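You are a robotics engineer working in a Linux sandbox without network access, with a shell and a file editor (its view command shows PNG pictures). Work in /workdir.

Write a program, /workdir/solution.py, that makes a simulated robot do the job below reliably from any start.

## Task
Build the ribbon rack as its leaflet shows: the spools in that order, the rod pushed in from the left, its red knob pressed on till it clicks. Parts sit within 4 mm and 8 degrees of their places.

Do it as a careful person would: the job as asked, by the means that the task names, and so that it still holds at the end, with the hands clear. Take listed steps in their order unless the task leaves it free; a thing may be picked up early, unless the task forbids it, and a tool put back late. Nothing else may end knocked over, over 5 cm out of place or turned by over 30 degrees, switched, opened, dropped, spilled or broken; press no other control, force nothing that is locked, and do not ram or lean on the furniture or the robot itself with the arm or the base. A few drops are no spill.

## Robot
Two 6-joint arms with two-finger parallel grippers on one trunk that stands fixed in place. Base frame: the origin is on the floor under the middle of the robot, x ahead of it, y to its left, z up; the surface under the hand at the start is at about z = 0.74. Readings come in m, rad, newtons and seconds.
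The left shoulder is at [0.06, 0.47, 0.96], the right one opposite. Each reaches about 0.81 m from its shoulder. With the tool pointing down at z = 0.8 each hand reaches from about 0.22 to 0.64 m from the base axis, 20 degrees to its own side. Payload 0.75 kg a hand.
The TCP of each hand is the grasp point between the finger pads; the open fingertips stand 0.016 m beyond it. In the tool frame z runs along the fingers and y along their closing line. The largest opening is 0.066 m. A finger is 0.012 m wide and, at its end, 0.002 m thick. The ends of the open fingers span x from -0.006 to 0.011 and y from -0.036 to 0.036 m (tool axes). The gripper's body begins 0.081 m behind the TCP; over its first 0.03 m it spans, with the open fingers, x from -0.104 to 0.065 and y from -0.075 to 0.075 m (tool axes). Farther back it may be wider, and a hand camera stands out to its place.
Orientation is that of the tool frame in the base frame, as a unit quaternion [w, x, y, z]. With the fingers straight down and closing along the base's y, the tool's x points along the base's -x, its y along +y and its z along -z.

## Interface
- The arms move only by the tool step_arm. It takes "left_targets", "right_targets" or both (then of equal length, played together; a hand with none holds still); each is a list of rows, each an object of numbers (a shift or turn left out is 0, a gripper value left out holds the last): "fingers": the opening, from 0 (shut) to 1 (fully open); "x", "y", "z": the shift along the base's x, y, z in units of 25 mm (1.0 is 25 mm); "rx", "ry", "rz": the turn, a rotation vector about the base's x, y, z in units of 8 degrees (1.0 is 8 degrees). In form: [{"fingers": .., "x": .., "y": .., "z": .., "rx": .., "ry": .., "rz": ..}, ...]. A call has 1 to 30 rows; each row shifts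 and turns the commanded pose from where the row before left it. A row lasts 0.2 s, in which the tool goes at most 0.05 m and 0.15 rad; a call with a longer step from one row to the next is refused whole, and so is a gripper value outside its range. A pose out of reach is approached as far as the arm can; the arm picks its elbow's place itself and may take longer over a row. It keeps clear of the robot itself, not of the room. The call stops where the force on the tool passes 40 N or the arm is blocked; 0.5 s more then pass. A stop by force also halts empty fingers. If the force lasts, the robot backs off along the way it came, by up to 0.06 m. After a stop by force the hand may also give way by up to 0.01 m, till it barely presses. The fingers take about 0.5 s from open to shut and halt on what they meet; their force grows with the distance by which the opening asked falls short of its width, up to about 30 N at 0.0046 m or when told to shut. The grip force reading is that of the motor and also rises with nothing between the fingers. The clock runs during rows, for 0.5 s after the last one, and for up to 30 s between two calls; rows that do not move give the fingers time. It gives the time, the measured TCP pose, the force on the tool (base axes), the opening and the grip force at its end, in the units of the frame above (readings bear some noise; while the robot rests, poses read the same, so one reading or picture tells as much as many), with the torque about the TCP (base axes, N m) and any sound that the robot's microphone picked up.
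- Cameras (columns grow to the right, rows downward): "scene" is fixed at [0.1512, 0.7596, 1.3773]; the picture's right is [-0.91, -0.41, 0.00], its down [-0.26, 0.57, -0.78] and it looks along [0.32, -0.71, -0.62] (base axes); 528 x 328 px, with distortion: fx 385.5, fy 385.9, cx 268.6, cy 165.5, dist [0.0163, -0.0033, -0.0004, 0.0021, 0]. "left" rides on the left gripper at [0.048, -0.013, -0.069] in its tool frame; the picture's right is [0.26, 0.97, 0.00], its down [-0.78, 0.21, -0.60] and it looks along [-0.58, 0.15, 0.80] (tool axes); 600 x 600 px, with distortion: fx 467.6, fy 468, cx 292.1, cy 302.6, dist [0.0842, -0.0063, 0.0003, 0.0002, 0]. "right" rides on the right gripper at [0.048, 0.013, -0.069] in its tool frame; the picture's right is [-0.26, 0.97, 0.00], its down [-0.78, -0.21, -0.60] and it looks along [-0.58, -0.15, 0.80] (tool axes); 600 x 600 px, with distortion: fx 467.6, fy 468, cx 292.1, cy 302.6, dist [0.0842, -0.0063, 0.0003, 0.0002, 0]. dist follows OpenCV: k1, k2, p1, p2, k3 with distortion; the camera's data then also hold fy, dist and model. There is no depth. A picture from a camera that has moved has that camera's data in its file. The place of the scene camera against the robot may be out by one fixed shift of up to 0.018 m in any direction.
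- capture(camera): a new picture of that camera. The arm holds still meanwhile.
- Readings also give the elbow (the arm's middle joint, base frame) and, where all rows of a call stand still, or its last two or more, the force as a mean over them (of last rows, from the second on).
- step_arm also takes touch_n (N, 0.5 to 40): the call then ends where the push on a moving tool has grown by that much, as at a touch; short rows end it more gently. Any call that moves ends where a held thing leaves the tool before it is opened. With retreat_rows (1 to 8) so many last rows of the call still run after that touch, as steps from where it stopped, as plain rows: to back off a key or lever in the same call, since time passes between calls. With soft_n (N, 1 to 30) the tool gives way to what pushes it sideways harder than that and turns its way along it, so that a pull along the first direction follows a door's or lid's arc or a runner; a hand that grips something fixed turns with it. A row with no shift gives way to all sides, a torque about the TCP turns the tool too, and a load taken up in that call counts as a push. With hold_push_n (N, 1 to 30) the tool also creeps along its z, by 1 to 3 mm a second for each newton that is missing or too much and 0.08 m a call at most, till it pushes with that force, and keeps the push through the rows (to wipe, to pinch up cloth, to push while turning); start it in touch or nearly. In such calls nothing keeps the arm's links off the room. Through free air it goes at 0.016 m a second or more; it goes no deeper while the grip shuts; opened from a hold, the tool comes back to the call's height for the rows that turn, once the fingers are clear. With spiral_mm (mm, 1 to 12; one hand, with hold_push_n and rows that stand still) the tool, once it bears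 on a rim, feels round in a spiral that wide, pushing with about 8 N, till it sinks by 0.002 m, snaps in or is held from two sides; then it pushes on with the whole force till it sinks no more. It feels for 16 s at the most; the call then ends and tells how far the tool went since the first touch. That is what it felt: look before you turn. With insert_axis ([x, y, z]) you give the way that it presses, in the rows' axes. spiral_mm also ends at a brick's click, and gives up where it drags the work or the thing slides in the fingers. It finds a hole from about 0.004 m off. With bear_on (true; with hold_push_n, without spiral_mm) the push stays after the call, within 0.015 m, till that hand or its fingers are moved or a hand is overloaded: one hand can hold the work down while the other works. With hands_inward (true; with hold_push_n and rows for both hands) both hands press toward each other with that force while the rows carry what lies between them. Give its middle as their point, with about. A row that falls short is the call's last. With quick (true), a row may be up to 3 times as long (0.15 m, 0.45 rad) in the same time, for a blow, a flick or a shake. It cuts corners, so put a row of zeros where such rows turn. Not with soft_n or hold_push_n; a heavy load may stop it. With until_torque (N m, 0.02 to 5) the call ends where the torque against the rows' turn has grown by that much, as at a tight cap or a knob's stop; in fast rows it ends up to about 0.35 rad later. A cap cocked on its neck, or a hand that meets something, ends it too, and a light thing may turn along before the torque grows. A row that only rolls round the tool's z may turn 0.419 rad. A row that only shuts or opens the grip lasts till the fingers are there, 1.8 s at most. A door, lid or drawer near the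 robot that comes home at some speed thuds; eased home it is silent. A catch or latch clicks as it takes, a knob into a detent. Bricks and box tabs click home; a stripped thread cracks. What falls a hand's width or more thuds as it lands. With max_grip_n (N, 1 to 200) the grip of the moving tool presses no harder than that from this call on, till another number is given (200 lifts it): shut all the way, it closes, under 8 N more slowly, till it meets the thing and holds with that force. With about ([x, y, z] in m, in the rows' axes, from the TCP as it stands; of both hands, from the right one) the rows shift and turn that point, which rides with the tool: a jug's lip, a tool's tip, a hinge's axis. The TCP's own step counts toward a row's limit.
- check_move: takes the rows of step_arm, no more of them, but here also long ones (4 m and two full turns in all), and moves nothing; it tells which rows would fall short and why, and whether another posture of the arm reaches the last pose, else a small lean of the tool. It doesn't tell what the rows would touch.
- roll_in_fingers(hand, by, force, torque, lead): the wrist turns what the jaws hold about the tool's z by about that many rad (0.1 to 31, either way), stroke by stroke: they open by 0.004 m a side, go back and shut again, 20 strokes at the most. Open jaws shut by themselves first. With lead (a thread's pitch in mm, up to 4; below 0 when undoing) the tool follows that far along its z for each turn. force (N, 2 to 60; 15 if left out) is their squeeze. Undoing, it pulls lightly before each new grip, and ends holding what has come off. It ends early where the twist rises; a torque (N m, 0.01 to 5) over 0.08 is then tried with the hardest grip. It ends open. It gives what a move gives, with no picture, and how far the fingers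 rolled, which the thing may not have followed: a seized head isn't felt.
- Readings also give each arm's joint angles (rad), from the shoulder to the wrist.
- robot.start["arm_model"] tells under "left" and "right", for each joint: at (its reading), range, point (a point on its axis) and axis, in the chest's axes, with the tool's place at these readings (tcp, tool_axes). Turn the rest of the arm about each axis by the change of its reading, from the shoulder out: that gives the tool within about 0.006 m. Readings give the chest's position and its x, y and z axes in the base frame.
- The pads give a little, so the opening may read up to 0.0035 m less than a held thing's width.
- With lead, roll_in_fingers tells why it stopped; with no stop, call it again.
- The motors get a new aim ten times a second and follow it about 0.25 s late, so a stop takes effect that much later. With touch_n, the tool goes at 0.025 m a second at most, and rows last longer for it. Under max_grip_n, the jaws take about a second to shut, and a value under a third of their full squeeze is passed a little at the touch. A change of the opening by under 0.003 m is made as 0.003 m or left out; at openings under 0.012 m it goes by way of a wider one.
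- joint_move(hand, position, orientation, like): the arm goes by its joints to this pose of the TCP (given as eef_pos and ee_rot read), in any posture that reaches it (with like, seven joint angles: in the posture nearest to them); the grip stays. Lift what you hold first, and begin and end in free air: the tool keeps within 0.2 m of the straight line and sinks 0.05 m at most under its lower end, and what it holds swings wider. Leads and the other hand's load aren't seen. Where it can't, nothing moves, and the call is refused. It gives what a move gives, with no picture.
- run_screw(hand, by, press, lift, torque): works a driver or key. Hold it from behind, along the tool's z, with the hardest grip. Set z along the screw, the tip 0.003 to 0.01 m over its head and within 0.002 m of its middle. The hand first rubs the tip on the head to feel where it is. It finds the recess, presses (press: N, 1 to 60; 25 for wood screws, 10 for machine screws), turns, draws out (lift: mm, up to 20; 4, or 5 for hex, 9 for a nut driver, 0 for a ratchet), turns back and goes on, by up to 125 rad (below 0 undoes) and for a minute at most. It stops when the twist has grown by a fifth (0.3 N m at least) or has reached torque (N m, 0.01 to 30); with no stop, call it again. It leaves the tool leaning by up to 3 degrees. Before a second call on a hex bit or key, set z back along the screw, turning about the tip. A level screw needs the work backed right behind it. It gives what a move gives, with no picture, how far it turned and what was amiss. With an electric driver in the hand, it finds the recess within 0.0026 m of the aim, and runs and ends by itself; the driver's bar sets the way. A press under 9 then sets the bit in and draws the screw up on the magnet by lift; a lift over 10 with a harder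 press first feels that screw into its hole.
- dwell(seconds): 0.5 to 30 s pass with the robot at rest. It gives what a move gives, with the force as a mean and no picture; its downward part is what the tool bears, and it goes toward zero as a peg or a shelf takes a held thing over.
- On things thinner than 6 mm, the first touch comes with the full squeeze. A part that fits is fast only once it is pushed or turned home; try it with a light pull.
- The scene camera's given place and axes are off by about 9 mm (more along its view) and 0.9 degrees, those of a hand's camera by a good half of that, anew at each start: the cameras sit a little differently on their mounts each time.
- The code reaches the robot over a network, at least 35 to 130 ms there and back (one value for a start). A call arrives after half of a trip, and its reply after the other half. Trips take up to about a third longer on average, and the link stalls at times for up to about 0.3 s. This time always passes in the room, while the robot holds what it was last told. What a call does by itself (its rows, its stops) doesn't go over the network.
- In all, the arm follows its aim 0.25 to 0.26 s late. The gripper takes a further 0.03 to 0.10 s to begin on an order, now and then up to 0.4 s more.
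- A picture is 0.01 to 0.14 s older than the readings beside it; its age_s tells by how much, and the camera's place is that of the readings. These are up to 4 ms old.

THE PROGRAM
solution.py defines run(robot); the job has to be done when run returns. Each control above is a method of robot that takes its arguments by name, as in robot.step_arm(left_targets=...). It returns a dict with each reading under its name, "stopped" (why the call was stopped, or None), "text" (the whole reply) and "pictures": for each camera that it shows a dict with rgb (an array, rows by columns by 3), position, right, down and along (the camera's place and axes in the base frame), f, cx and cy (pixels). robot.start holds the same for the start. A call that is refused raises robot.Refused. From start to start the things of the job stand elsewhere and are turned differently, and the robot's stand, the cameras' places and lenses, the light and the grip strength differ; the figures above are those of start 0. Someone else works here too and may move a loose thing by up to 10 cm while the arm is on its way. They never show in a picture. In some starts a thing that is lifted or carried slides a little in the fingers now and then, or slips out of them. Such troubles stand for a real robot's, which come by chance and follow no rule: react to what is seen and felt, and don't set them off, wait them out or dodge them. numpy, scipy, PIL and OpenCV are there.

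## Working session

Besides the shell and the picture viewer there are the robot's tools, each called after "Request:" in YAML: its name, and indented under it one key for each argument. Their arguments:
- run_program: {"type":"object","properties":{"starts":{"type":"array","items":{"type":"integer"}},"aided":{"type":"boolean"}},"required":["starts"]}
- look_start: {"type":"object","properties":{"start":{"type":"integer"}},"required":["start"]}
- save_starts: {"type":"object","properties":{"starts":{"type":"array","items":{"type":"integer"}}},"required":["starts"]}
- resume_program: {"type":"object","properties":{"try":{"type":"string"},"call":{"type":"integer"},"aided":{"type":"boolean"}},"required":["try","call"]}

Start 0 reads:
clock: 0.0
left_eef_pos: [0.3344, 0.1146, 1.0364]
left_ee_rot: [-0.007, 0.002, 1.0, 0.01]
left_force: [-0.8, -0.7, 0.2]
left_ft_torque: [0.04, 0.01, 0.02]
left_opening: 0.0661
left_grasp_force: 0.1
left_joint angles: [0.913, 0.33, 0.0, 1.201, 0.0, 1.634, 0.909]
left_elbow: [0.154, 0.348, 1.2239]
right_eef_pos: [0.3667, -0.1993, 1.0139]
right_ee_rot: [-0.008, -0.002, 1.0, -0.007]
right_force: [-0.2, 0.4, -1.0]
right_ft_torque: [0.0, -0.01, 0.01]
right_opening: 0.0661
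right_grasp_force: 0.0
right_joint angles: [0.723, 0.188, 0.0, 1.482, 0.0, 1.492, 0.719]
right_elbow: [0.146, -0.394, 1.243]
chest position: [0.0001, -0.0, 0.96]
chest axes: [[1.0, 0.0, 0.0], [0.0, 1.0, 0.0], [0.0, 0.0, 1.0]]
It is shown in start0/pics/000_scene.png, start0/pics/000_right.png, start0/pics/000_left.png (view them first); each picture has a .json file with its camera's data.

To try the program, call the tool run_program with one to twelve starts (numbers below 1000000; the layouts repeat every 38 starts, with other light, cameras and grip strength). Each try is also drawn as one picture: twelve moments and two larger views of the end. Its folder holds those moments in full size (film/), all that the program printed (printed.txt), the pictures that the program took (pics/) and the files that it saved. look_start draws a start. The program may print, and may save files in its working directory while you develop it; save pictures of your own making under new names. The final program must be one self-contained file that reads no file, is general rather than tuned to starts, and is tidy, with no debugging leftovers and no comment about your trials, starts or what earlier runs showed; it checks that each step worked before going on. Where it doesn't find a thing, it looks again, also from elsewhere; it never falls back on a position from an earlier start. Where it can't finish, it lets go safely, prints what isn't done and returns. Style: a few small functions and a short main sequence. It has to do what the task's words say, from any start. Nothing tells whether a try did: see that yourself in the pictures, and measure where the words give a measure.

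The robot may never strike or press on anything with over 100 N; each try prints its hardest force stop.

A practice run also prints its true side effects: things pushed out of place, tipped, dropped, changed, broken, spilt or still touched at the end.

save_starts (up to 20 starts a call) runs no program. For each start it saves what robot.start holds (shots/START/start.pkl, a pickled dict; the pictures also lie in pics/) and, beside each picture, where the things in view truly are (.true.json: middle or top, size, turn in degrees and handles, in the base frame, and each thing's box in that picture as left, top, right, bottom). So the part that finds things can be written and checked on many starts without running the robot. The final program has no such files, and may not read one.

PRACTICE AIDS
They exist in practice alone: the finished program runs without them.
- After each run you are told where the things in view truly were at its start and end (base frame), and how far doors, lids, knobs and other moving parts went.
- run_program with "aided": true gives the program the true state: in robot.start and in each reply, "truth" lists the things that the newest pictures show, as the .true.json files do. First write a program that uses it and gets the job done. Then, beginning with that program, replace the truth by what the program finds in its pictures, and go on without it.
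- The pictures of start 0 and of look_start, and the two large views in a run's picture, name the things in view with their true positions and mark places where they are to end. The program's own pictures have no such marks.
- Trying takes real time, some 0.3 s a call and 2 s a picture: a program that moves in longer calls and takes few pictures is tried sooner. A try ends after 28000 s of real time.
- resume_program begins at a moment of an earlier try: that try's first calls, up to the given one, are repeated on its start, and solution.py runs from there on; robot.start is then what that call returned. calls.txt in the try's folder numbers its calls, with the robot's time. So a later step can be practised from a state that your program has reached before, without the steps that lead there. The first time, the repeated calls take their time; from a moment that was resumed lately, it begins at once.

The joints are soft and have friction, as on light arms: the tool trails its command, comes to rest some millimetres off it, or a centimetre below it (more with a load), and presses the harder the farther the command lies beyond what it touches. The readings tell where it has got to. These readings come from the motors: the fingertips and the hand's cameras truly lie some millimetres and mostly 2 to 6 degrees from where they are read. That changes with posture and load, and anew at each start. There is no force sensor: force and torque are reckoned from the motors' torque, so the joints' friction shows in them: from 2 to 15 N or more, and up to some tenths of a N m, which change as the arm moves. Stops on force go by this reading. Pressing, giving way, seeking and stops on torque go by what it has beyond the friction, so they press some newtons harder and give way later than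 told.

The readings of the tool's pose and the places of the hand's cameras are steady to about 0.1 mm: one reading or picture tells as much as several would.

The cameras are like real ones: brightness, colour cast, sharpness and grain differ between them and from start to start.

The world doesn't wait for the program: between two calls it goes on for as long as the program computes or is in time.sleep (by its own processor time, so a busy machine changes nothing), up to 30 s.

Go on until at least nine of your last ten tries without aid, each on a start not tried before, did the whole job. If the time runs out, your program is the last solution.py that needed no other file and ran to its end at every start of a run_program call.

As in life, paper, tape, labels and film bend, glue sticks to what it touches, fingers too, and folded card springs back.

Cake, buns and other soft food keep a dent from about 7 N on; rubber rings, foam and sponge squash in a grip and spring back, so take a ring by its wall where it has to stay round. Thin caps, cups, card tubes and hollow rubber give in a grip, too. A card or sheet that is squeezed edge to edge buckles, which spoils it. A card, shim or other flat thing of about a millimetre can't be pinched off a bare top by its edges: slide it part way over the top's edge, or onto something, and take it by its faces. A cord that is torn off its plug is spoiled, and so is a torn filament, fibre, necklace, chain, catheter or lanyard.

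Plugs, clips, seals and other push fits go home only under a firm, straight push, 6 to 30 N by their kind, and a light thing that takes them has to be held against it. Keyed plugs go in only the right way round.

```bash
cd /workdir; ls -laR . | head -50; for f in start0/pics/*.json; do echo $f; cat $f; echo; done; nproc; free -g; python -V
```

```text
.:
total 16
drwxr-xr-x  4 agent agent 4096 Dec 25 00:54 .
drwxr-xr-x 22 root  root  4096 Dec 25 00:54 ..
drwxr-xr-x  2 agent agent 4096 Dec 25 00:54 pics
drwxr-xr-x  3 agent agent 4096 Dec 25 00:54 start0

./pics:
total 8
drwxr-xr-x 2 agent agent 4096 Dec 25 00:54 .
drwxr-xr-x 4 agent agent 4096 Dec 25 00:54 ..

./start0:
total 12
drwxr-xr-x 3 agent agent 4096 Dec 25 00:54 .
drwxr-xr-x 4 agent agent 4096 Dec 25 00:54 ..
drwxr-xr-x 2 agent agent 4096 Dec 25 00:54 pics

./start0/pics:
total 1168
drwxr-xr-x 2 agent agent   4096 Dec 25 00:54 .
drwxr-xr-x 3 agent agent   4096 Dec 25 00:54 ..
-rw-r--r-- 1 agent agent    276 Jan  1  1970 000_left.json
-rw-r--r-- 1 agent agent 519395 Jan  1  1970 000_left.png
-rw-r--r-- 1 agent agent    278 Jan  1  1970 000_right.json
-rw-r--r-- 1 agent agent 376100 Jan  1  1970 000_right.png
-rw-r--r-- 1 agent agent    277 Jan  1  1970 000_scene.json
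-rw-r--r-- 1 agent agent 274851 Jan  1  1970 000_scene.png
start0/pics/000_left.json
{"position": [0.2873, 0.1018, 1.1062], "right": [-0.2521, 0.9674, 0.0228], "down": [0.7859, 0.1908, 0.5883], "along": [0.5648, 0.1662, -0.8083], "f": 467.6, "cx": 292.1, "cy": 302.6, "fy": 468.0, "dist": [0.0842, -0.0063, 0.0003, 0.0002, 0], "model": "radial", "age_s": 0.045}
start0/pics/000_right.json
{"position": [0.3204, -0.1862, 1.0845], "right": [0.2526, 0.9675, -0.0175], "down": [0.787, -0.1948, 0.5853], "along": [0.5629, -0.1616, -0.8106], "f": 467.6, "cx": 292.1, "cy": 302.6, "fy": 468.0, "dist": [0.0842, -0.0063, 0.0003, 0.0002, 0], "model": "radial", "age_s": 0.035}
start0/pics/000_scene.json
{"position": [0.1512, 0.7596, 1.3773], "right": [-0.9112, -0.412, 0.0], "down": [-0.2569, 0.5682, -0.7817], "along": [0.3221, -0.7123, -0.6236], "f": 385.5, "cx": 268.6, "cy": 165.5, "fy": 385.9, "dist": [0.0163, -0.0033, -0.0004, 0.0021, 0], "model": "radial", "age_s": 0.055}
2
               total        used        free      shared  buff/cache   available
Mem:               3           0           3           0           0           3
Swap:              0           0           0
Python 3.13.15
```

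View /workdir/start0/pics/000_scene.png

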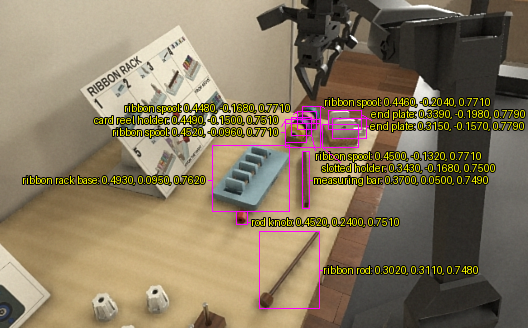

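View /workdir/start0/pics/000_left.png

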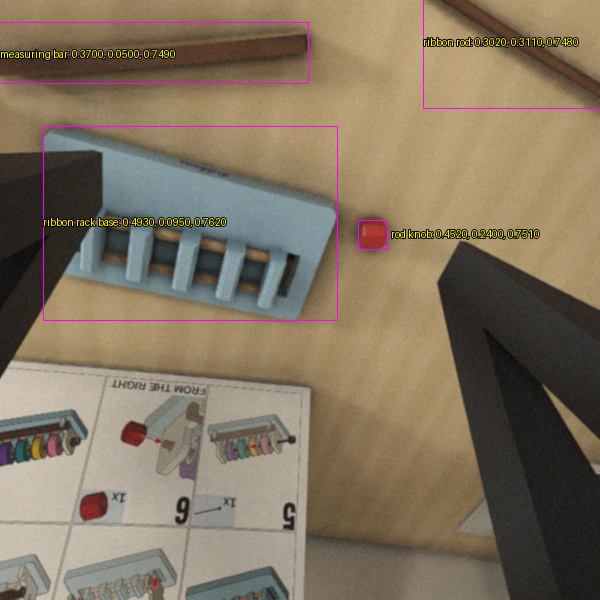

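View /workdir/start0/pics/000_right.png

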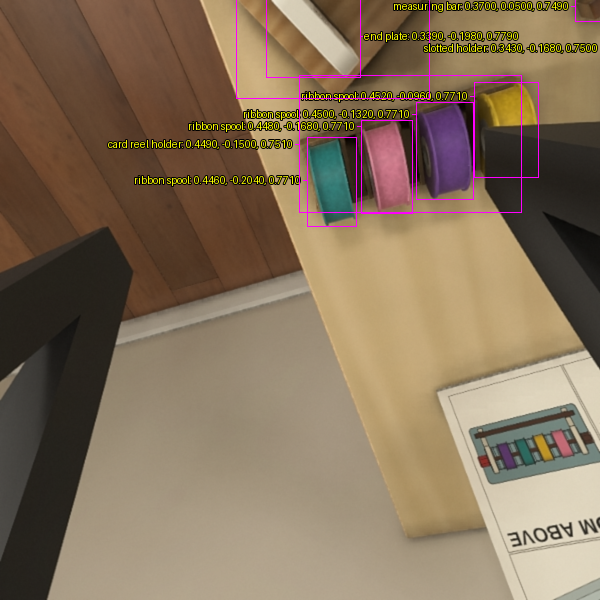

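Request:
save_starts:
  starts: [0,1,2,3,4,5,6,7,8,9,10,11,12,13,14,15,16,17,18,19]

```text
shots/0: start.pkl, pics/000_scene.true.json, pics/000_right.true.json, pics/000_left.true.json
shots/1: start.pkl, pics/000_scene.true.json, pics/000_right.true.json, pics/000_left.true.json
shots/2: start.pkl, pics/000_scene.true.json, pics/000_right.true.json, pics/000_left.true.json
shots/3: start.pkl, pics/000_scene.true.json, pics/000_right.true.json, pics/000_left.true.json
shots/4: start.pkl, pics/000_scene.true.json, pics/000_right.true.json, pics/000_left.true.json
shots/5: start.pkl, pics/000_scene.true.json, pics/000_right.true.json, pics/000_left.true.json
shots/6: start.pkl, pics/000_scene.true.json, pics/000_right.true.json, pics/000_left.true.json
shots/7: start.pkl, pics/000_scene.true.json, pics/000_right.true.json, pics/000_left.true.json
shots/8: start.pkl, pics/000_scene.true.json, pics/000_right.true.json, pics/000_left.true.json
shots/9: start.pkl, pics/000_scene.true.json, pics/000_right.true.json, pics/000_left.true.json
shots/10: start.pkl, pics/000_scene.true.json, pics/000_right.true.json, pics/000_left.true.json
shots/11: start.pkl, pics/000_scene.true.json, pics/000_right.true.json, pics/000_left.true.json
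shots/12: start.pkl, pics/000_scene.true.json, pics/000_right.true.json, pics/000_left.true.json
shots/13: start.pkl, pics/000_scene.true.json, pics/000_right.true.json, pics/000_left.true.json
shots/14: start.pkl, pics/000_scene.true.json, pics/000_right.true.json, pics/000_left.true.json
shots/15: start.pkl, pics/000_scene.true.json, pics/000_right.true.json, pics/000_left.true.json
shots/16: start.pkl, pics/000_scene.true.json, pics/000_right.true.json, pics/000_left.true.json
shots/17: start.pkl, pics/000_scene.true.json, pics/000_right.true.json, pics/000_left.true.json
shots/18: start.pkl, pics/000_scene.true.json, pics/000_right.true.json, pics/000_left.true.json
shots/19: start.pkl, pics/000_scene.true.json, pics/000_right.true.json, pics/000_left.true.json
```

Request:
look_start:
  start: 1

```text
clock: 0.0
left_eef_pos: [0.2833, 0.0586, 1.0677]
left_ee_rot: [-0.006, 0.003, 1.0, 0.01]
left_force: [0.8, 0.4, 0.0]
left_ft_torque: [-0.01, 0.0, -0.02]
left_opening: 0.066
left_grasp_force: 0.1
left_joint angles: [1.073, 0.429, 0.0, 0.941, 0.002, 1.796, 1.068]
left_elbow: [0.146, 0.313, 1.2079]
right_eef_pos: [0.3645, -0.3156, 0.9969]
right_ee_rot: [-0.008, -0.002, 1.0, -0.004]
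right_force: [1.0, 0.3, -0.6]
right_ft_torque: [0.03, 0.02, -0.02]
right_opening: 0.066
right_grasp_force: 0.1
right_joint angles: [0.469, -0.024, 0.0, 1.813, 0.0, 1.372, 0.464]
right_elbow: [0.107, -0.4462, 1.261]
chest position: [0.0001, 0.0, 0.96]
chest axes: [[1.0, 0.0, 0.0], [0.0, 1.0, 0.0], [0.0, 0.0, 1.0]]
pictures: runs/002_start1/pics/000_scene.png, runs/002_start1/pics/000_right.png, runs/002_start1/pics/000_left.png
```

```bash
cd /workdir; ls shots/0 shots/0/pics; cat shots/0/pics/000_scene.true.json; echo; cat shots/1/pics/000_scene.true.json; echo; python -c "
import pickle
d=pickle.load(open('shots/0/start.pkl','rb'))
for k,v in d.items():
    if k=='pictures':
        for c,p in v.items(): print(c,{a:(b if a!='rgb' else b.shape) for a,b in p.items()})
    else: print(k,repr(v))
"
```

```text
shots/0:
pics
start.pkl

shots/0/pics:
000_left.json
000_left.png
000_left.true.json
000_right.json
000_right.png
000_right.true.json
000_scene.json
000_scene.png
000_scene.true.json
{"time_s": 0.0, "things": [{"name": "end plate", "centre": [0.315, -0.157, 0.779], "size": [0.01, 0.093, 0.07], "yaw": -60.0, "tilt": 0, "foot_top_z": [0.744, 0.814], "box": [332, 118, 366, 138]}, {"name": "end plate", "centre": [0.339, -0.198, 0.779], "size": [0.01, 0.093, 0.07], "yaw": -60.0, "tilt": 0, "foot_top_z": [0.744, 0.814], "box": [328, 110, 361, 129]}, {"name": "measuring bar", "centre": [0.37, 0.05, 0.749], "size": [0.2, 0.01, 0.018], "yaw": 111.0, "tilt": 0, "foot_top_z": [0.74, 0.758], "box": [302, 151, 309, 208]}, {"name": "ribbon spool", "centre": [0.448, -0.168, 0.771], "size": [0.053, 0.053, 0.02], "yaw": 177.0, "tilt": 90, "foot_top_z": [0.744, 0.797], "box": [297, 111, 316, 129]}, {"name": "ribbon spool", "centre": [0.452, -0.096, 0.771], "size": [0.053, 0.053, 0.02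], "yaw": 177.0, "tilt": 90, "foot_top_z": [0.744, 0.797], "box": [285, 123, 306, 142]}, {"name": "ribbon spool", "centre": [0.446, -0.204, 0.771], "size": [0.053, 0.053, 0.02], "yaw": 177.0, "tilt": 90, "foot_top_z": [0.744, 0.797], "box": [302, 106, 320, 123]}, {"name": "ribbon spool", "centre": [0.45, -0.132, 0.771], "size": [0.053, 0.053, 0.02], "yaw": 177.0, "tilt": 90, "foot_top_z": [0.744, 0.797], "box": [291, 117, 311, 135]}, {"name": "ribbon rod", "centre": [0.302, 0.311, 0.748], "size": [0.022, 0.022, 0.21], "yaw": 82.0, "tilt": 92, "foot_top_z": [0.733, 0.763], "box": [259, 231, 319, 308]}, {"name": "rod knob", "centre": [0.452, 0.24, 0.751], "size": [0.022, 0.022, 0.02], "yaw": 175.0, "tilt": 90, "foot_top_z": [0.74, 0.762], "box": [236, 211, 247, 224]}, {"name": "slotted holder", "centre": [0.343, -0.168, 0.75], "size": [0.09, 0.08, 0.02], "yaw": -60.0, "tilt": 0, "foot_top_z": [0.74, 0.76], "box": [322, 124, 358, 147]}, {"name": "card reel holder", "centre": [0.449, -0.15, 0.751], "size": [0.14, 0.05, 0.022], "yaw": -93.0, "tilt": 0, "foot_top_z": [0.74, 0.762], "box": [285, 119, 320, 147]}, {"name": "ribbon rack base", "centre": [0.493, 0.095, 0.762], "size": [0.216, 0.116, 0.044], "yaw": -90.0, "tilt": 0, "foot_top_z": [0.74, 0.784], "box": [212, 145, 289, 211]}]}
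{"time_s": 0.0, "things": [{"name": "end plate", "centre": [0.345, -0.294, 0.779], "size": [0.01, 0.093, 0.07], "yaw": -78.0, "tilt": 0, "foot_top_z": [0.744, 0.814], "box": [306, 135, 330, 163]}, {"name": "end plate", "centre": [0.355, -0.341, 0.779], "size": [0.01, 0.093, 0.07], "yaw": -78.0, "tilt": 0, "foot_top_z": [0.744, 0.814], "box": [316, 125, 341, 152]}, {"name": "measuring bar", "centre": [0.341, -0.069, 0.749], "size": [0.2, 0.01, 0.018], "yaw": 61.0, "tilt": 0, "foot_top_z": [0.74, 0.758], "box": [223, 188, 290, 197]}, {"name": "ribbon spool", "centre": [0.485, -0.316, 0.771], "size": [0.053, 0.053, 0.02], "yaw": -180.0, "tilt": 90, "foot_top_z": [0.744, 0.797], "box": [291, 104, 306, 122]}, {"name": "ribbon spool", "centre": [0.485, -0.244, 0.771], "size": [0.053, 0.053, 0.02], "yaw": -180.0, "tilt": 90, "foot_top_z": [0.744, 0.797], "box": [272, 115, 287, 133]}, {"name": "ribbon spool", "centre": [0.486, -0.352, 0.771], "size": [0.053, 0.053, 0.02], "yaw": -180.0, "tilt": 90, "foot_top_z": [0.744, 0.797], "box": [300, 101, 314, 117]}, {"name": "ribbon spool", "centre": [0.485, -0.28, 0.771], "size": [0.053, 0.053, 0.02], "yaw": -180.0, "tilt": 90, "foot_top_z": [0.744, 0.797], "box": [281, 109, 296, 128]}, {"name": "ribbon rod", "centre": [0.303, 0.163, 0.748], "size": [0.022, 0.022, 0.21], "yaw": 103.0, "tilt": 92, "foot_top_z": [0.733, 0.763], "box": [163, 219, 223, 273]}, {"name": "rod knob", "centre": [0.496, 0.127, 0.751], "size": [0.022, 0.022, 0.02], "yaw": 135.0, "tilt": 90, "foot_top_z": [0.74, 0.762], "box": [169, 179, 177, 189]}, {"name": "slotted holder", "centre": [0.368, -0.314, 0.75], "size": [0.09, 0.08, 0.02], "yaw": -78.0, "tilt": 0, "foot_top_z": [0.74, 0.76], "box": [299, 128, 338, 163]}, {"name": "card reel holder", "centre": [0.485, -0.298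, 0.751], "size": [0.14, 0.05, 0.022], "yaw": -90.0, "tilt": 0, "foot_top_z": [0.74, 0.762], "box": [270, 105, 316, 137]}, {"name": "ribbon rack base", "centre": [0.493, -0.055, 0.762], "size": [0.216, 0.116, 0.044], "yaw": -90.0, "tilt": 0, "foot_top_z": [0.74, 0.784], "box": [187, 124, 264, 173]}, {"name": "ribbon rack leaflet", "centre": [0.695, -0.159, 0.873], "size": [0.42, 0.193, 0.265], "yaw": -91.0, "tilt": 0, "foot_top_z": [0.74, 1.005], "box": [134, -3, 292, 137]}, {"name": "spool pin", "centre": [0.385, 0.34, 0.781], "size": [0.008, 0.008, 0.075], "yaw": 0.0, "tilt": 0, "foot_top_z": [0.744, 0.819], "box": [116, 247, 126, 254]}, {"name": "spool pin", "centre": [0.385, 0.38, 0.781], "size": [0.008, 0.008, 0.075], "yaw": 0.0, "tilt": 0, "foot_top_z": [0.744, 0.819], "box": [102, 255, 112, 262]}]}
stopped None
text 'clock: 0.0\nleft_eef_pos: [0.3344, 0.1146, 1.0364]\nleft_ee_rot: [-0.007, 0.002, 1.0, 0.01]\nleft_force: [-0.8, -0.7, 0.2]\nleft_ft_torque: [0.04, 0.01, 0.02]\nleft_opening: 0.0661\nleft_grasp_force: 0.1\nleft_joint angles: [0.913, 0.33, 0.0, 1.201, 0.0, 1.634, 0.909]\nleft_elbow: [0.154, 0.348, 1.2239]\nright_eef_pos: [0.3667, -0.1993, 1.0139]\nright_ee_rot: [-0.008, -0.002, 1.0, -0.007]\nright_force: [-0.2, 0.4, -1.0]\nright_ft_torque: [0.0, -0.01, 0.01]\nright_opening: 0.0661\nright_grasp_force: 0.0\nright_joint angles: [0.723, 0.188, 0.0, 1.482, 0.0, 1.492, 0.719]\nright_elbow: [0.146, -0.394, 1.243]\nchest position: [0.0001, -0.0, 0.96]\nchest axes: [[1.0, 0.0, 0.0], [0.0, 1.0, 0.0], [0.0, 0.0, 1.0]]'
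clock 0.0
left_eef_pos [0.3344, 0.1146, 1.0364]
left_ee_rot [-0.007, 0.002, 1.0, 0.01]
left_force [-0.8, -0.7, 0.2]
left_ft_torque [0.04, 0.01, 0.02]
left_opening 0.0661
left_grasp_force 0.1
left_joint angles [0.913, 0.33, 0.0, 1.201, 0.0, 1.634, 0.909]
left_elbow [0.154, 0.348, 1.2239]
right_eef_pos [0.3667, -0.1993, 1.0139]
right_ee_rot [-0.008, -0.002, 1.0, -0.007]
right_force [-0.2, 0.4, -1.0]
right_ft_torque [0.0, -0.01, 0.01]
right_opening 0.0661
right_grasp_force 0.0
right_joint angles [0.723, 0.188, 0.0, 1.482, 0.0, 1.492, 0.719]
right_elbow [0.146, -0.394, 1.243]
chest position [0.0001, -0.0, 0.96]
chest axes [[1.0, 0.0, 0.0], [0.0, 1.0, 0.0], [0.0, 0.0, 1.0]]
scene {'position': array([0.1512, 0.7596, 1.3773]), 'right': array([-0.9112, -0.412 ,  0.    ]), 'down': array([-0.2569,  0.5682, -0.7817]), 'along': array([ 0.3221, -0.7123, -0.6236]), 'f': 385.5, 'cx': 268.6, 'cy': 165.5, 'fy': 385.9, 'dist': array([ 0.0163, -0.0033, -0.0004,  0.0021,  0.    ]), 'model': 'radial', 'age_s': 0.055, 'rgb': (328, 528, 3)}
right {'position': array([ 0.3204, -0.1862,  1.0845]), 'right': array([ 0.2526,  0.9675, -0.0175]), 'down': array([ 0.787 , -0.1948,  0.5853]), 'along': array([ 0.5629, -0.1616, -0.8106]), 'f': 467.6, 'cx': 292.1, 'cy': 302.6, 'fy': 468.0, 'dist': array([ 0.0842, -0.0063,  0.0003,  0.0002,  0.    ]), 'model': 'radial', 'age_s': 0.035, 'rgb': (600, 600, 3)}
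left {'position': array([0.2873, 0.1018, 1.1062]), 'right': array([-0.2521,  0.9674,  0.0228]), 'down': array([0.7859, 0.1908, 0.5883]), 'along': array([ 0.5648,  0.1662, -0.8083]), 'f': 467.6, 'cx': 292.1, 'cy': 302.6, 'fy': 468.0, 'dist': array([ 0.0842, -0.0063,  0.0003,  0.0002,  0.    ]), 'model': 'radial', 'age_s': 0.045, 'rgb': (600, 600, 3)}
arm_model {'left': {'at': [0.91333, 0.33074, 0.0, 1.20131, 0.00052, 1.63328, 0.90897], 'range': [[-3.05433, 3.05433], [-1.81514, 1.22173], [0.0, 0.0], [0.03491, 3.10669], [-3.05433, 3.05433], [-1.8326, 2.19911], [-3.05433, 3.05433]], 'point': [[0.06, 0.47, -0.048], [0.06, 0.47, 0.0], [0.06, 0.47, 0.0], [0.154, 0.3483, 0.2644], [0.2761, 0.1901, 0.2722], [0.3372, 0.111, 0.276], [0.3356, 0.113, 0.1713]], 'axis': [[0.0, 0.0, -1.0], [0.7915, 0.6112, 0.0], [0.0, 0.0, 0.0], [0.7915, 0.6112, 0.0], [-0.6107, 0.7909, -0.0388], [0.7915, 0.6111, -0.0006], [0.015, -0.0184, 0.9997]], 'slides': [False, False, False, False, False, False, False], 'tcp': [0.3343, 0.1147, 0.0764], 'tool_axes': [[-0.9999, 0.0035, 0.0142], [0.0037, 0.9998, 0.0184], [-0.0142, 0.0184, -0.9997]]}, 'right': {'at': [0.72292, 0.18919, 0.0, 1.48178, 0.00052, 1.49261, 0.71855], 'range': [[-3.05433, 3.05433], [-1.81514, 1.22173], [0.0, 0.0], [0.03491, 3.10669], [-3.05433, 3.05433], [-1.8326, 2.19911], [-3.05433, 3.05433]], 'point': [[0.06, -0.47, -0.0481], [0.06, -0.47, 0.0], [0.06, -0.47, 0.0], [0.1462, -0.394, 0.2834], [0.2954, -0.2623, 0.2634], [0.37, -0.1965, 0.2534], [0.3682, -0.198, 0.1487]], 'axis': [[0.0, 0.0, 1.0], [-0.6616, 0.7498, 0.0], [0.0, 0.0, 0.0], [-0.6616, 0.7498, 0.0], [0.7461, 0.6583, -0.1001], [-0.6616, 0.7499, 0.0005], [-0.0168, -0.0142, -0.9998]], 'slides': [False, False, False, False, False, False, False], 'tcp': [0.3667, -0.1993, 0.0537], 'tool_axes':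 [[-0.9999, -0.0035, 0.0161], [-0.0037, 0.9999, -0.0141], [-0.016, -0.0142, -0.9998]]}}
```

View /workdir/runs/002_start1/pics/000_scene.png

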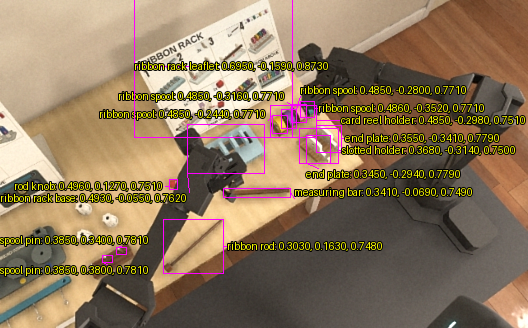

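Request:
save_starts:
  starts: [20,21,22,23,24,25,26,27,28,29,30,31,32,33,34,35,36,37]

```text
shots/20: start.pkl, pics/000_scene.true.json, pics/000_right.true.json, pics/000_left.true.json
shots/21: start.pkl, pics/000_scene.true.json, pics/000_right.true.json, pics/000_left.true.json
shots/22: start.pkl, pics/000_scene.true.json, pics/000_right.true.json, pics/000_left.true.json
shots/23: start.pkl, pics/000_scene.true.json, pics/000_right.true.json, pics/000_left.true.json
shots/24: start.pkl, pics/000_scene.true.json, pics/000_right.true.json, pics/000_left.true.json
shots/25: start.pkl, pics/000_scene.true.json, pics/000_right.true.json, pics/000_left.true.json
shots/26: start.pkl, pics/000_scene.true.json, pics/000_right.true.json, pics/000_left.true.json
shots/27: start.pkl, pics/000_scene.true.json, pics/000_right.true.json, pics/000_left.true.json
shots/28: start.pkl, pics/000_scene.true.json, pics/000_right.true.json, pics/000_left.true.json
shots/29: start.pkl, pics/000_scene.true.json, pics/000_right.true.json, pics/000_left.true.json
shots/30: start.pkl, pics/000_scene.true.json, pics/000_right.true.json, pics/000_left.true.json
shots/31: start.pkl, pics/000_scene.true.json, pics/000_right.true.json, pics/000_left.true.json
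shots/32: start.pkl, pics/000_scene.true.json, pics/000_right.true.json, pics/000_left.true.json
shots/33: start.pkl, pics/000_scene.true.json, pics/000_right.true.json, pics/000_left.true.json
shots/34: start.pkl, pics/000_scene.true.json, pics/000_right.true.json, pics/000_left.true.json
shots/35: start.pkl, pics/000_scene.true.json, pics/000_right.true.json, pics/000_left.true.json
shots/36: start.pkl, pics/000_scene.true.json, pics/000_right.true.json, pics/000_left.true.json
shots/37: start.pkl, pics/000_scene.true.json, pics/000_right.true.json, pics/000_left.true.json
```

```bash
cd /workdir; mkdir -p tmp; cat > tmp/mont.py <<'E'
import sys,cv2,numpy as np
def mont(ims,cols,scale=1.0):
    ims=[cv2.resize(i,None,fx=scale,fy=scale,interpolation=cv2.INTER_AREA if scale<1 else cv2.INTER_CUBIC) for i in ims]
    h=max(i.shape[0] for i in ims);w=max(i.shape[1] for i in ims)
    rows=(len(ims)+cols-1)//cols
    M=np.zeros((rows*h,cols*w,3),np.uint8)
    for k,i in enumerate(ims):
        M[k//cols*h:k//cols*h+i.shape[0],k%cols*w:k%cols*w+i.shape[1]]=i
    return M
if __name__=='__main__':
    out,cols,scale=sys.argv[1],int(sys.argv[2]),float(sys.argv[3])
    cv2.imwrite(out,mont([cv2.imread(f) for f in sys.argv[4:]],cols,scale))
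E
python tmp/mont.py tmp/a.png 3 1 shots/{0,1,2,3,4,5,6,7,8,9,10,11}/pics/000_scene.png
```

```text
(no output)
```

View /workdir/tmp/a.png

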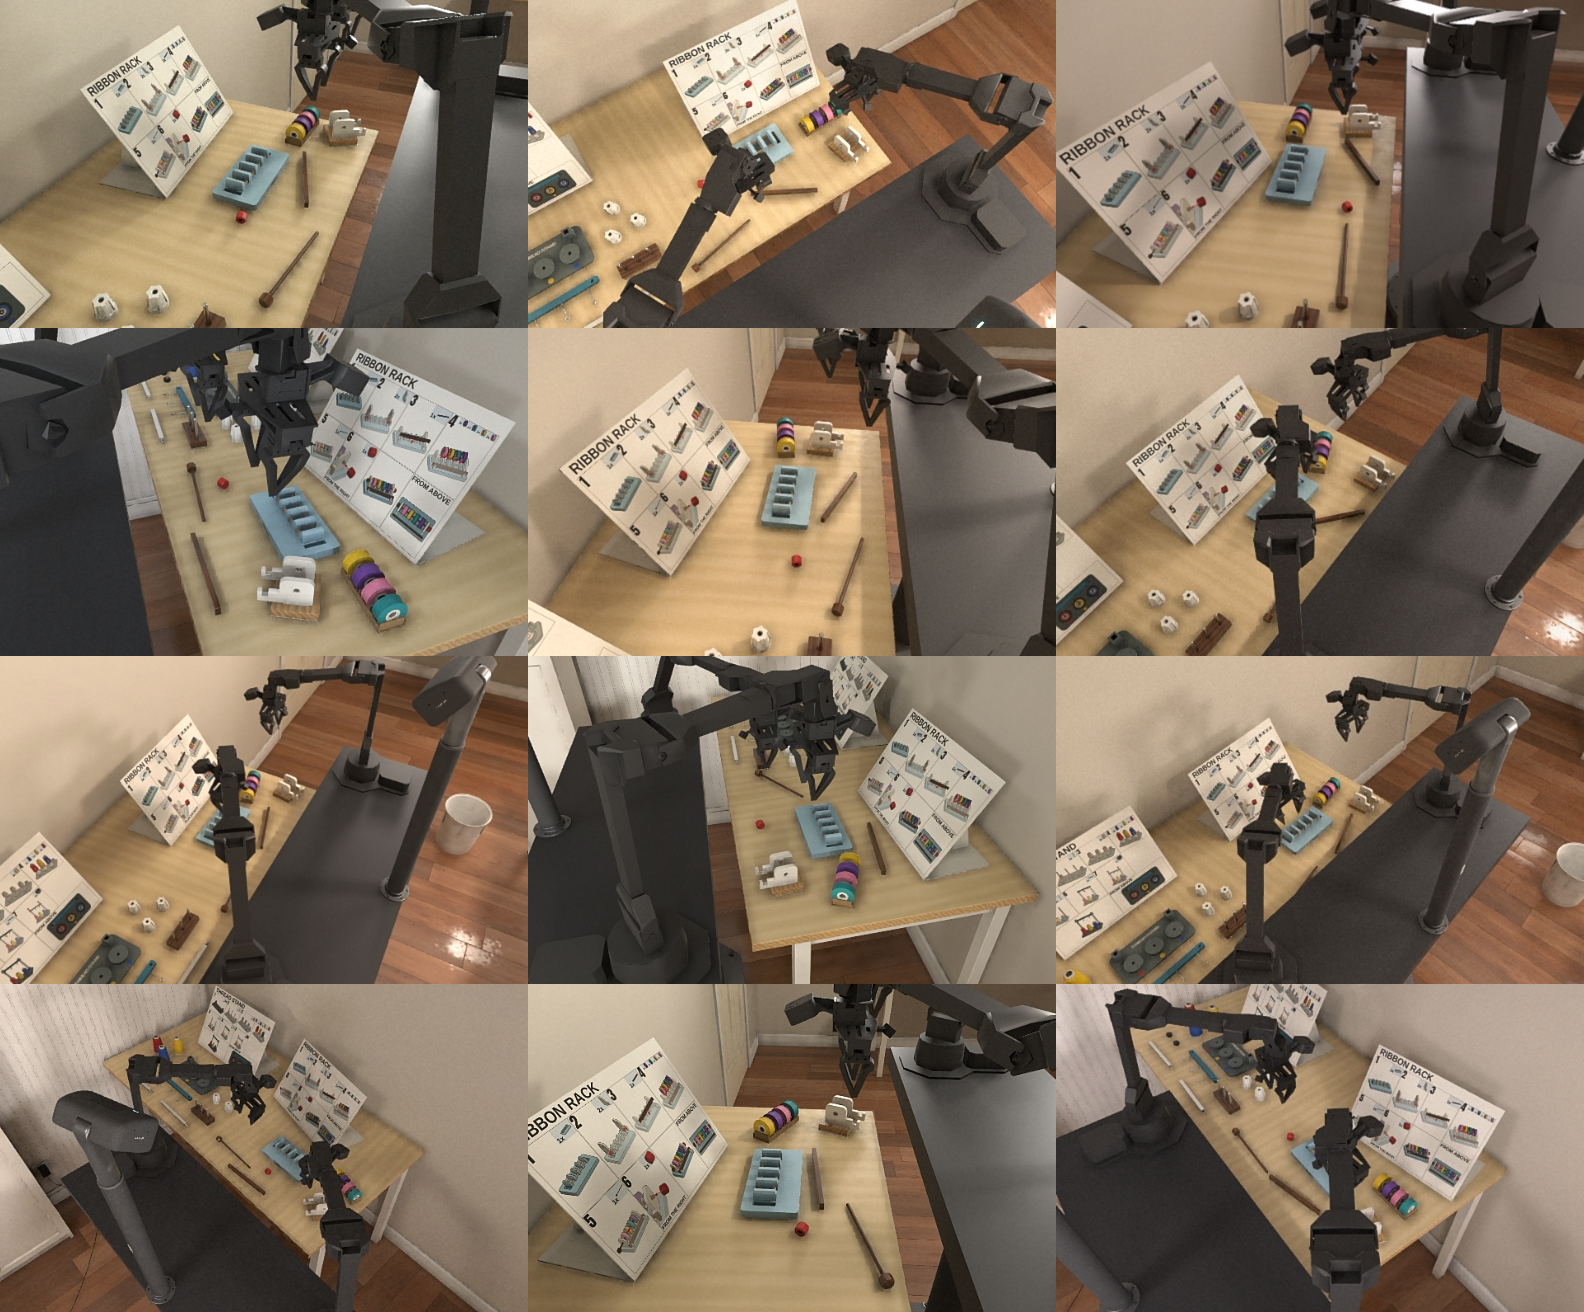

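```bash
cd /workdir; cat > tmp/tab.py <<'E'
import json,pickle,numpy as np
names=set()
for s in range(38):
    T={}
    for c in ('scene','left','right'):
        for t in json.load(open(f'shots/{s}/pics/000_{c}.true.json'))['things']:
            T[(t['name'],tuple(t['centre']))]=t
            names.add(t['name'])
    d=pickle.load(open(f'shots/{s}/start.pkl','rb'))
    def g(n):
        return ' '.join('(%.3f,%.3f,%d)'%(t['centre'][0],t['centre'][1],t['yaw']) for k,t in T.items() if k[0]==n)
    print(s,'base',g('ribbon rack base'),'bar',g('measuring bar'),'rod',g('ribbon rod'),'knob',g('rod knob'),'slot',g('slotted holder'),'reel',g('card reel holder'),'leaf',g('ribbon rack leaflet'), 'z',[t['foot_top_z'][0] for k,t in T.items() if k[0]=='ribbon rack base'])
print(names)
E
python tmp/tab.py
```

```text
0 base (0.493,0.095,-90) bar (0.370,0.050,111) rod (0.302,0.311,82) knob (0.452,0.240,175) slot (0.343,-0.168,-60) reel (0.449,-0.150,-93) leaf  z [0.74]
1 base (0.493,-0.055,-90) bar (0.341,-0.069,61) rod (0.303,0.163,103) knob (0.496,0.127,135) slot (0.368,-0.314,-78) reel (0.485,-0.298,-90) leaf (0.695,-0.159,-91) z [0.74]
2 base (0.443,0.095,-90) bar (0.285,0.011,122) rod (0.285,0.347,96) knob (0.300,0.196,-169) slot (0.312,-0.148,-77) reel (0.488,-0.117,-91) leaf (0.671,0.235,-104) z [0.74]
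3 base (0.493,-0.005,-90) bar (0.289,-0.074,-91) rod (0.333,0.172,86) knob (0.397,0.179,-178) slot (0.426,-0.187,-118) reel (0.548,-0.230,-92) leaf (0.732,0.030,-82) z [0.74]
4 base (0.443,-0.005,-90) bar (0.313,-0.019,-114) rod (0.281,0.213,76) knob (0.401,0.202,170) slot (0.378,-0.237,-92) reel (0.490,-0.239,-80) leaf  z [0.74]
5 base (0.443,0.045,-90) bar (0.286,0.012,49) rod (0.264,0.262,101) knob (0.298,0.126,169) slot (0.274,-0.190,-91) reel (0.456,-0.171,-65) leaf (0.655,0.101,-90) z [0.74]
6 base (0.443,-0.055,-90) bar (0.301,-0.117,-71) rod (0.273,0.161,99) knob (0.340,0.070,123) slot (0.310,-0.327,-98) reel (0.444,-0.271,-76) leaf (0.669,-0.092,-88) z [0.74]
7 base (0.493,-0.055,-90) bar (0.616,-0.161,-99) rod (0.417,0.208,127) knob (0.324,0.002,171) slot (0.349,-0.228,-86) reel (0.495,-0.276,-115) leaf (0.770,-0.085,-86) z [0.74]
8 base (0.393,-0.055,-90) bar (0.267,-0.145,-68) rod (0.222,0.138,102) knob (0.412,0.145,125) slot (0.317,-0.319,-83) reel (0.455,-0.254,-82) leaf (0.679,-0.031,-86) z [0.74]
9 base (0.493,0.145,-90) bar (0.297,0.188,-86) rod (0.348,0.326,90) knob (0.383,0.156,152) slot (0.411,-0.104,-126) reel (0.546,-0.104,-103) leaf (0.750,0.236,-102) z [0.74]
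10 base (0.493,-0.005,-90) bar (0.399,-0.029,-84) rod (0.307,0.153,107) knob (0.427,0.137,138) slot (0.347,-0.263,-112) reel (0.510,-0.236,-120) leaf (0.757,0.044,-101) z [0.74]
11 base (0.443,0.095,-90) bar (0.306,0.062,-77) rod (0.288,0.286,90) knob (0.422,0.257,122) slot (0.399,-0.157,-107) reel (0.533,-0.124,-89) leaf  z [0.74]
12 base (0.493,0.095,-90) bar (0.299,0.072,-86) rod (0.312,0.310,102) knob (0.509,0.271,171) slot (0.329,-0.126,-87) reel (0.490,-0.142,-100) leaf  z [0.74]
13 base (0.443,-0.055,-90) bar (0.369,-0.381,178) rod (0.265,0.035,112) knob (0.361,0.085,128) slot (0.269,-0.293,-99) reel (0.524,-0.276,-106) leaf  z [0.74]
14 base (0.443,-0.005,-90) bar (0.298,-0.070,-95) rod (0.243,0.217,84) knob (0.343,0.045,177) slot (0.401,-0.269,-81) reel (0.517,-0.241,-102) leaf (0.687,0.074,-99) z [0.74]
15 base (0.443,0.145,-90) bar (0.290,0.070,-114) rod (0.276,0.348,89) knob (0.441,0.301,173) slot (0.349,-0.116,-71) reel (0.491,-0.060,-97) leaf (0.667,0.048,-93) z [0.74]
16 base (0.393,-0.005,-90) bar (0.246,-0.015,-56) rod (0.259,0.200,92) knob (0.356,0.192,170) slot (0.307,-0.263,-55) reel (0.529,-0.206,-107) leaf (0.624,0.135,-72) z [0.74]
17 base (0.493,-0.005,-90) bar (0.366,-0.059,-110) rod (0.306,0.164,98) knob (0.459,0.166,119) slot (0.351,-0.228,-75) reel (0.577,-0.253,-83) leaf  z [0.74]
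18 base (0.443,-0.005,-90) bar (0.266,-0.086,-117) rod (0.282,0.198,80) knob (0.406,0.155,133) slot (0.350,-0.266,-95) reel (0.458,-0.250,-97) leaf (0.699,0.058,-95) z [0.74]
19 base (0.393,-0.005,-90) bar (0.244,-0.025,126) rod (0.221,0.218,96) knob (0.293,0.150,125) slot (0.300,-0.244,-64) reel (0.448,-0.235,-109) leaf (0.661,-0.044,-77) z [0.74]
20 base (0.493,-0.055,-90) bar (0.351,-0.075,-104) rod (0.309,0.179,104) knob (0.484,0.119,-172) slot (0.391,-0.277,-101) reel (0.573,-0.304,-69) leaf  z [0.74]
21 base (0.443,0.045,-90) bar (0.270,0.006,59) rod (0.300,0.222,94) knob (0.372,0.188,146) slot (0.320,-0.220,-104) reel (0.454,-0.193,-106) leaf (0.695,-0.054,-83) z [0.74]
22 base (0.443,-0.055,-90) bar (0.314,-0.091,-82) rod (0.254,0.162,86) knob (0.447,0.135,162) slot (0.308,-0.335,-91) reel (0.606,-0.245,-109) leaf (0.707,0.087,-101) z [0.74]
23 base (0.443,-0.005,-90) bar (0.297,-0.111,-58) rod (0.277,0.178,70) knob (0.356,0.009,152) slot (0.376,-0.278,-76) reel (0.469,-0.232,-89) leaf (0.659,0.085,-88) z [0.74]
24 base (0.493,-0.005,-90) bar (0.322,-0.056,-60) rod (0.332,0.210,79) knob (0.459,0.193,-176) slot (0.424,-0.276,-102) reel (0.530,-0.222,-82) leaf (0.735,-0.048,-88) z [0.74]
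25 base (0.443,0.145,-90) bar (0.245,0.226,-97) rod (0.292,0.340,89) knob (0.292,0.169,173) slot (0.312,-0.016,-114) reel (0.430,-0.081,-79) leaf (0.673,0.068,-86) z [0.74]
26 base (0.493,0.095,-90) bar (0.321,0.003,-86) rod (0.321,0.273,98) knob (0.400,0.182,174) slot (0.437,-0.125,-114) reel  leaf  z [0.74]
27 base (0.443,0.145,-90) bar (0.292,0.099,-133) rod (0.238,0.351,87) knob (0.294,0.277,136) slot (0.317,-0.112,-87) reel (0.450,-0.080,-107) leaf (0.691,0.187,-103) z [0.74]
28 base (0.393,0.095,-90) bar (0.218,0.047,-102) rod (0.233,0.324,104) knob (0.298,0.252,154) slot (0.321,-0.118,-83) reel (0.530,-0.137,-60) leaf (0.647,0.185,-99) z [0.74]
29 base (0.443,0.045,-90) bar (0.285,-0.028,-127) rod (0.274,0.271,99) knob (0.359,0.233,140) slot (0.315,-0.200,-76) reel (0.526,-0.196,-73) leaf  z [0.74]
30 base (0.443,0.045,-90) bar (0.315,-0.005,79) rod (0.279,0.252,112) knob (0.242,0.089,149) slot (0.367,-0.206,-73) reel (0.495,-0.176,-114) leaf  z [0.74]
31 base (0.543,0.045,-90) bar (0.366,0.010,99) rod (0.371,0.251,103) knob (0.449,0.227,-175) slot (0.408,-0.186,-93) reel (0.540,-0.200,-58) leaf  z [0.74]
32 base (0.393,0.045,-90) bar (0.239,0.027,-99) rod (0.265,0.262,91) knob (0.424,0.223,138) slot (0.346,-0.143,-116) reel (0.479,-0.191,-92) leaf (0.654,-0.046,-84) z [0.74]
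33 base (0.393,0.045,-90) bar (0.258,0.019,84) rod (0.250,0.284,81) knob (0.439,0.213,118) slot (0.282,-0.198,-97) reel (0.424,-0.176,-103) leaf (0.640,0.071,-77) z [0.74]
34 base (0.443,0.095,-90) bar (0.299,0.090,59) rod (0.270,0.304,88) knob (0.447,0.244,160) slot (0.282,-0.066,-83) reel (0.579,-0.008,-86) leaf  z [0.74]
35 base (0.443,0.045,-90) bar (0.340,0.056,-89) rod (0.281,0.239,86) knob (0.378,0.237,164) slot (0.294,-0.218,-89) reel (0.417,-0.168,-85) leaf  z [0.74]
36 base (0.443,0.045,-90) bar (0.301,-0.021,127) rod (0.259,0.253,93) knob (0.332,0.153,123) slot (0.338,-0.198,-92) reel (0.435,-0.161,-95) leaf (0.750,-0.039,-98) z [0.74]
37 base (0.543,0.045,-90) bar (0.351,0.190,96) rod (0.398,0.248,93) knob (0.418,0.094,158) slot (0.400,-0.156,-101) reel (0.571,-0.201,-108) leaf  z [0.74]
{'spool pin', 'ribbon spool', 'ribbon rack base', 'pin holder', 'measuring bar', 'end plate', 'cone holder', 'ribbon rod', 'card reel holder', 'ribbon rack leaflet', 'slotted holder', 'rod knob'}
```

```bash
cd /workdir; python - <<'E'
import cv2,sys
sys.path.insert(0,'tmp')
from mont import mont
ims=[cv2.imread(f'shots/{s}/pics/000_{c}.png')[::-1,::-1] for s in (0,1,2) for c in ('left','right')]
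cv2.imwrite('tmp/a.png',mont(ims,2,1)[:1200])
E
```

```text
(no output)
```

View /workdir/tmp/a.png

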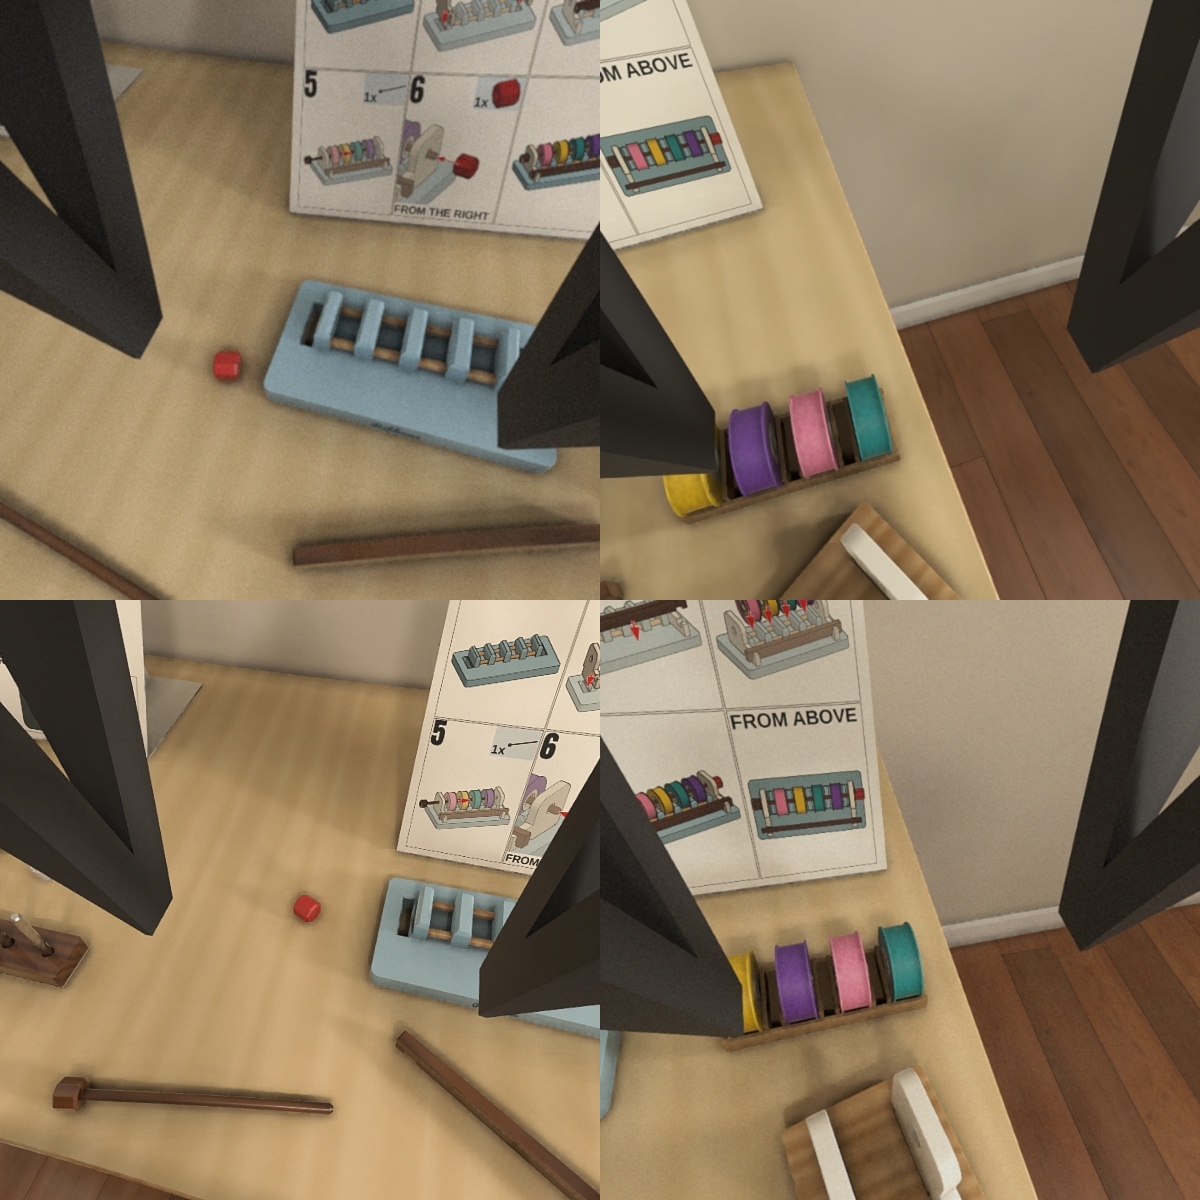

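```bash
cd /workdir; python - <<'E'
import cv2,sys
sys.path.insert(0,'tmp')
from mont import mont
ims=[cv2.imread(f'shots/{s}/pics/000_right.png')[::-1,::-1] for s in range(2,38)]
cv2.imwrite('tmp/a.png',mont(ims,6,0.45))
E
```

```text
(no output)
```

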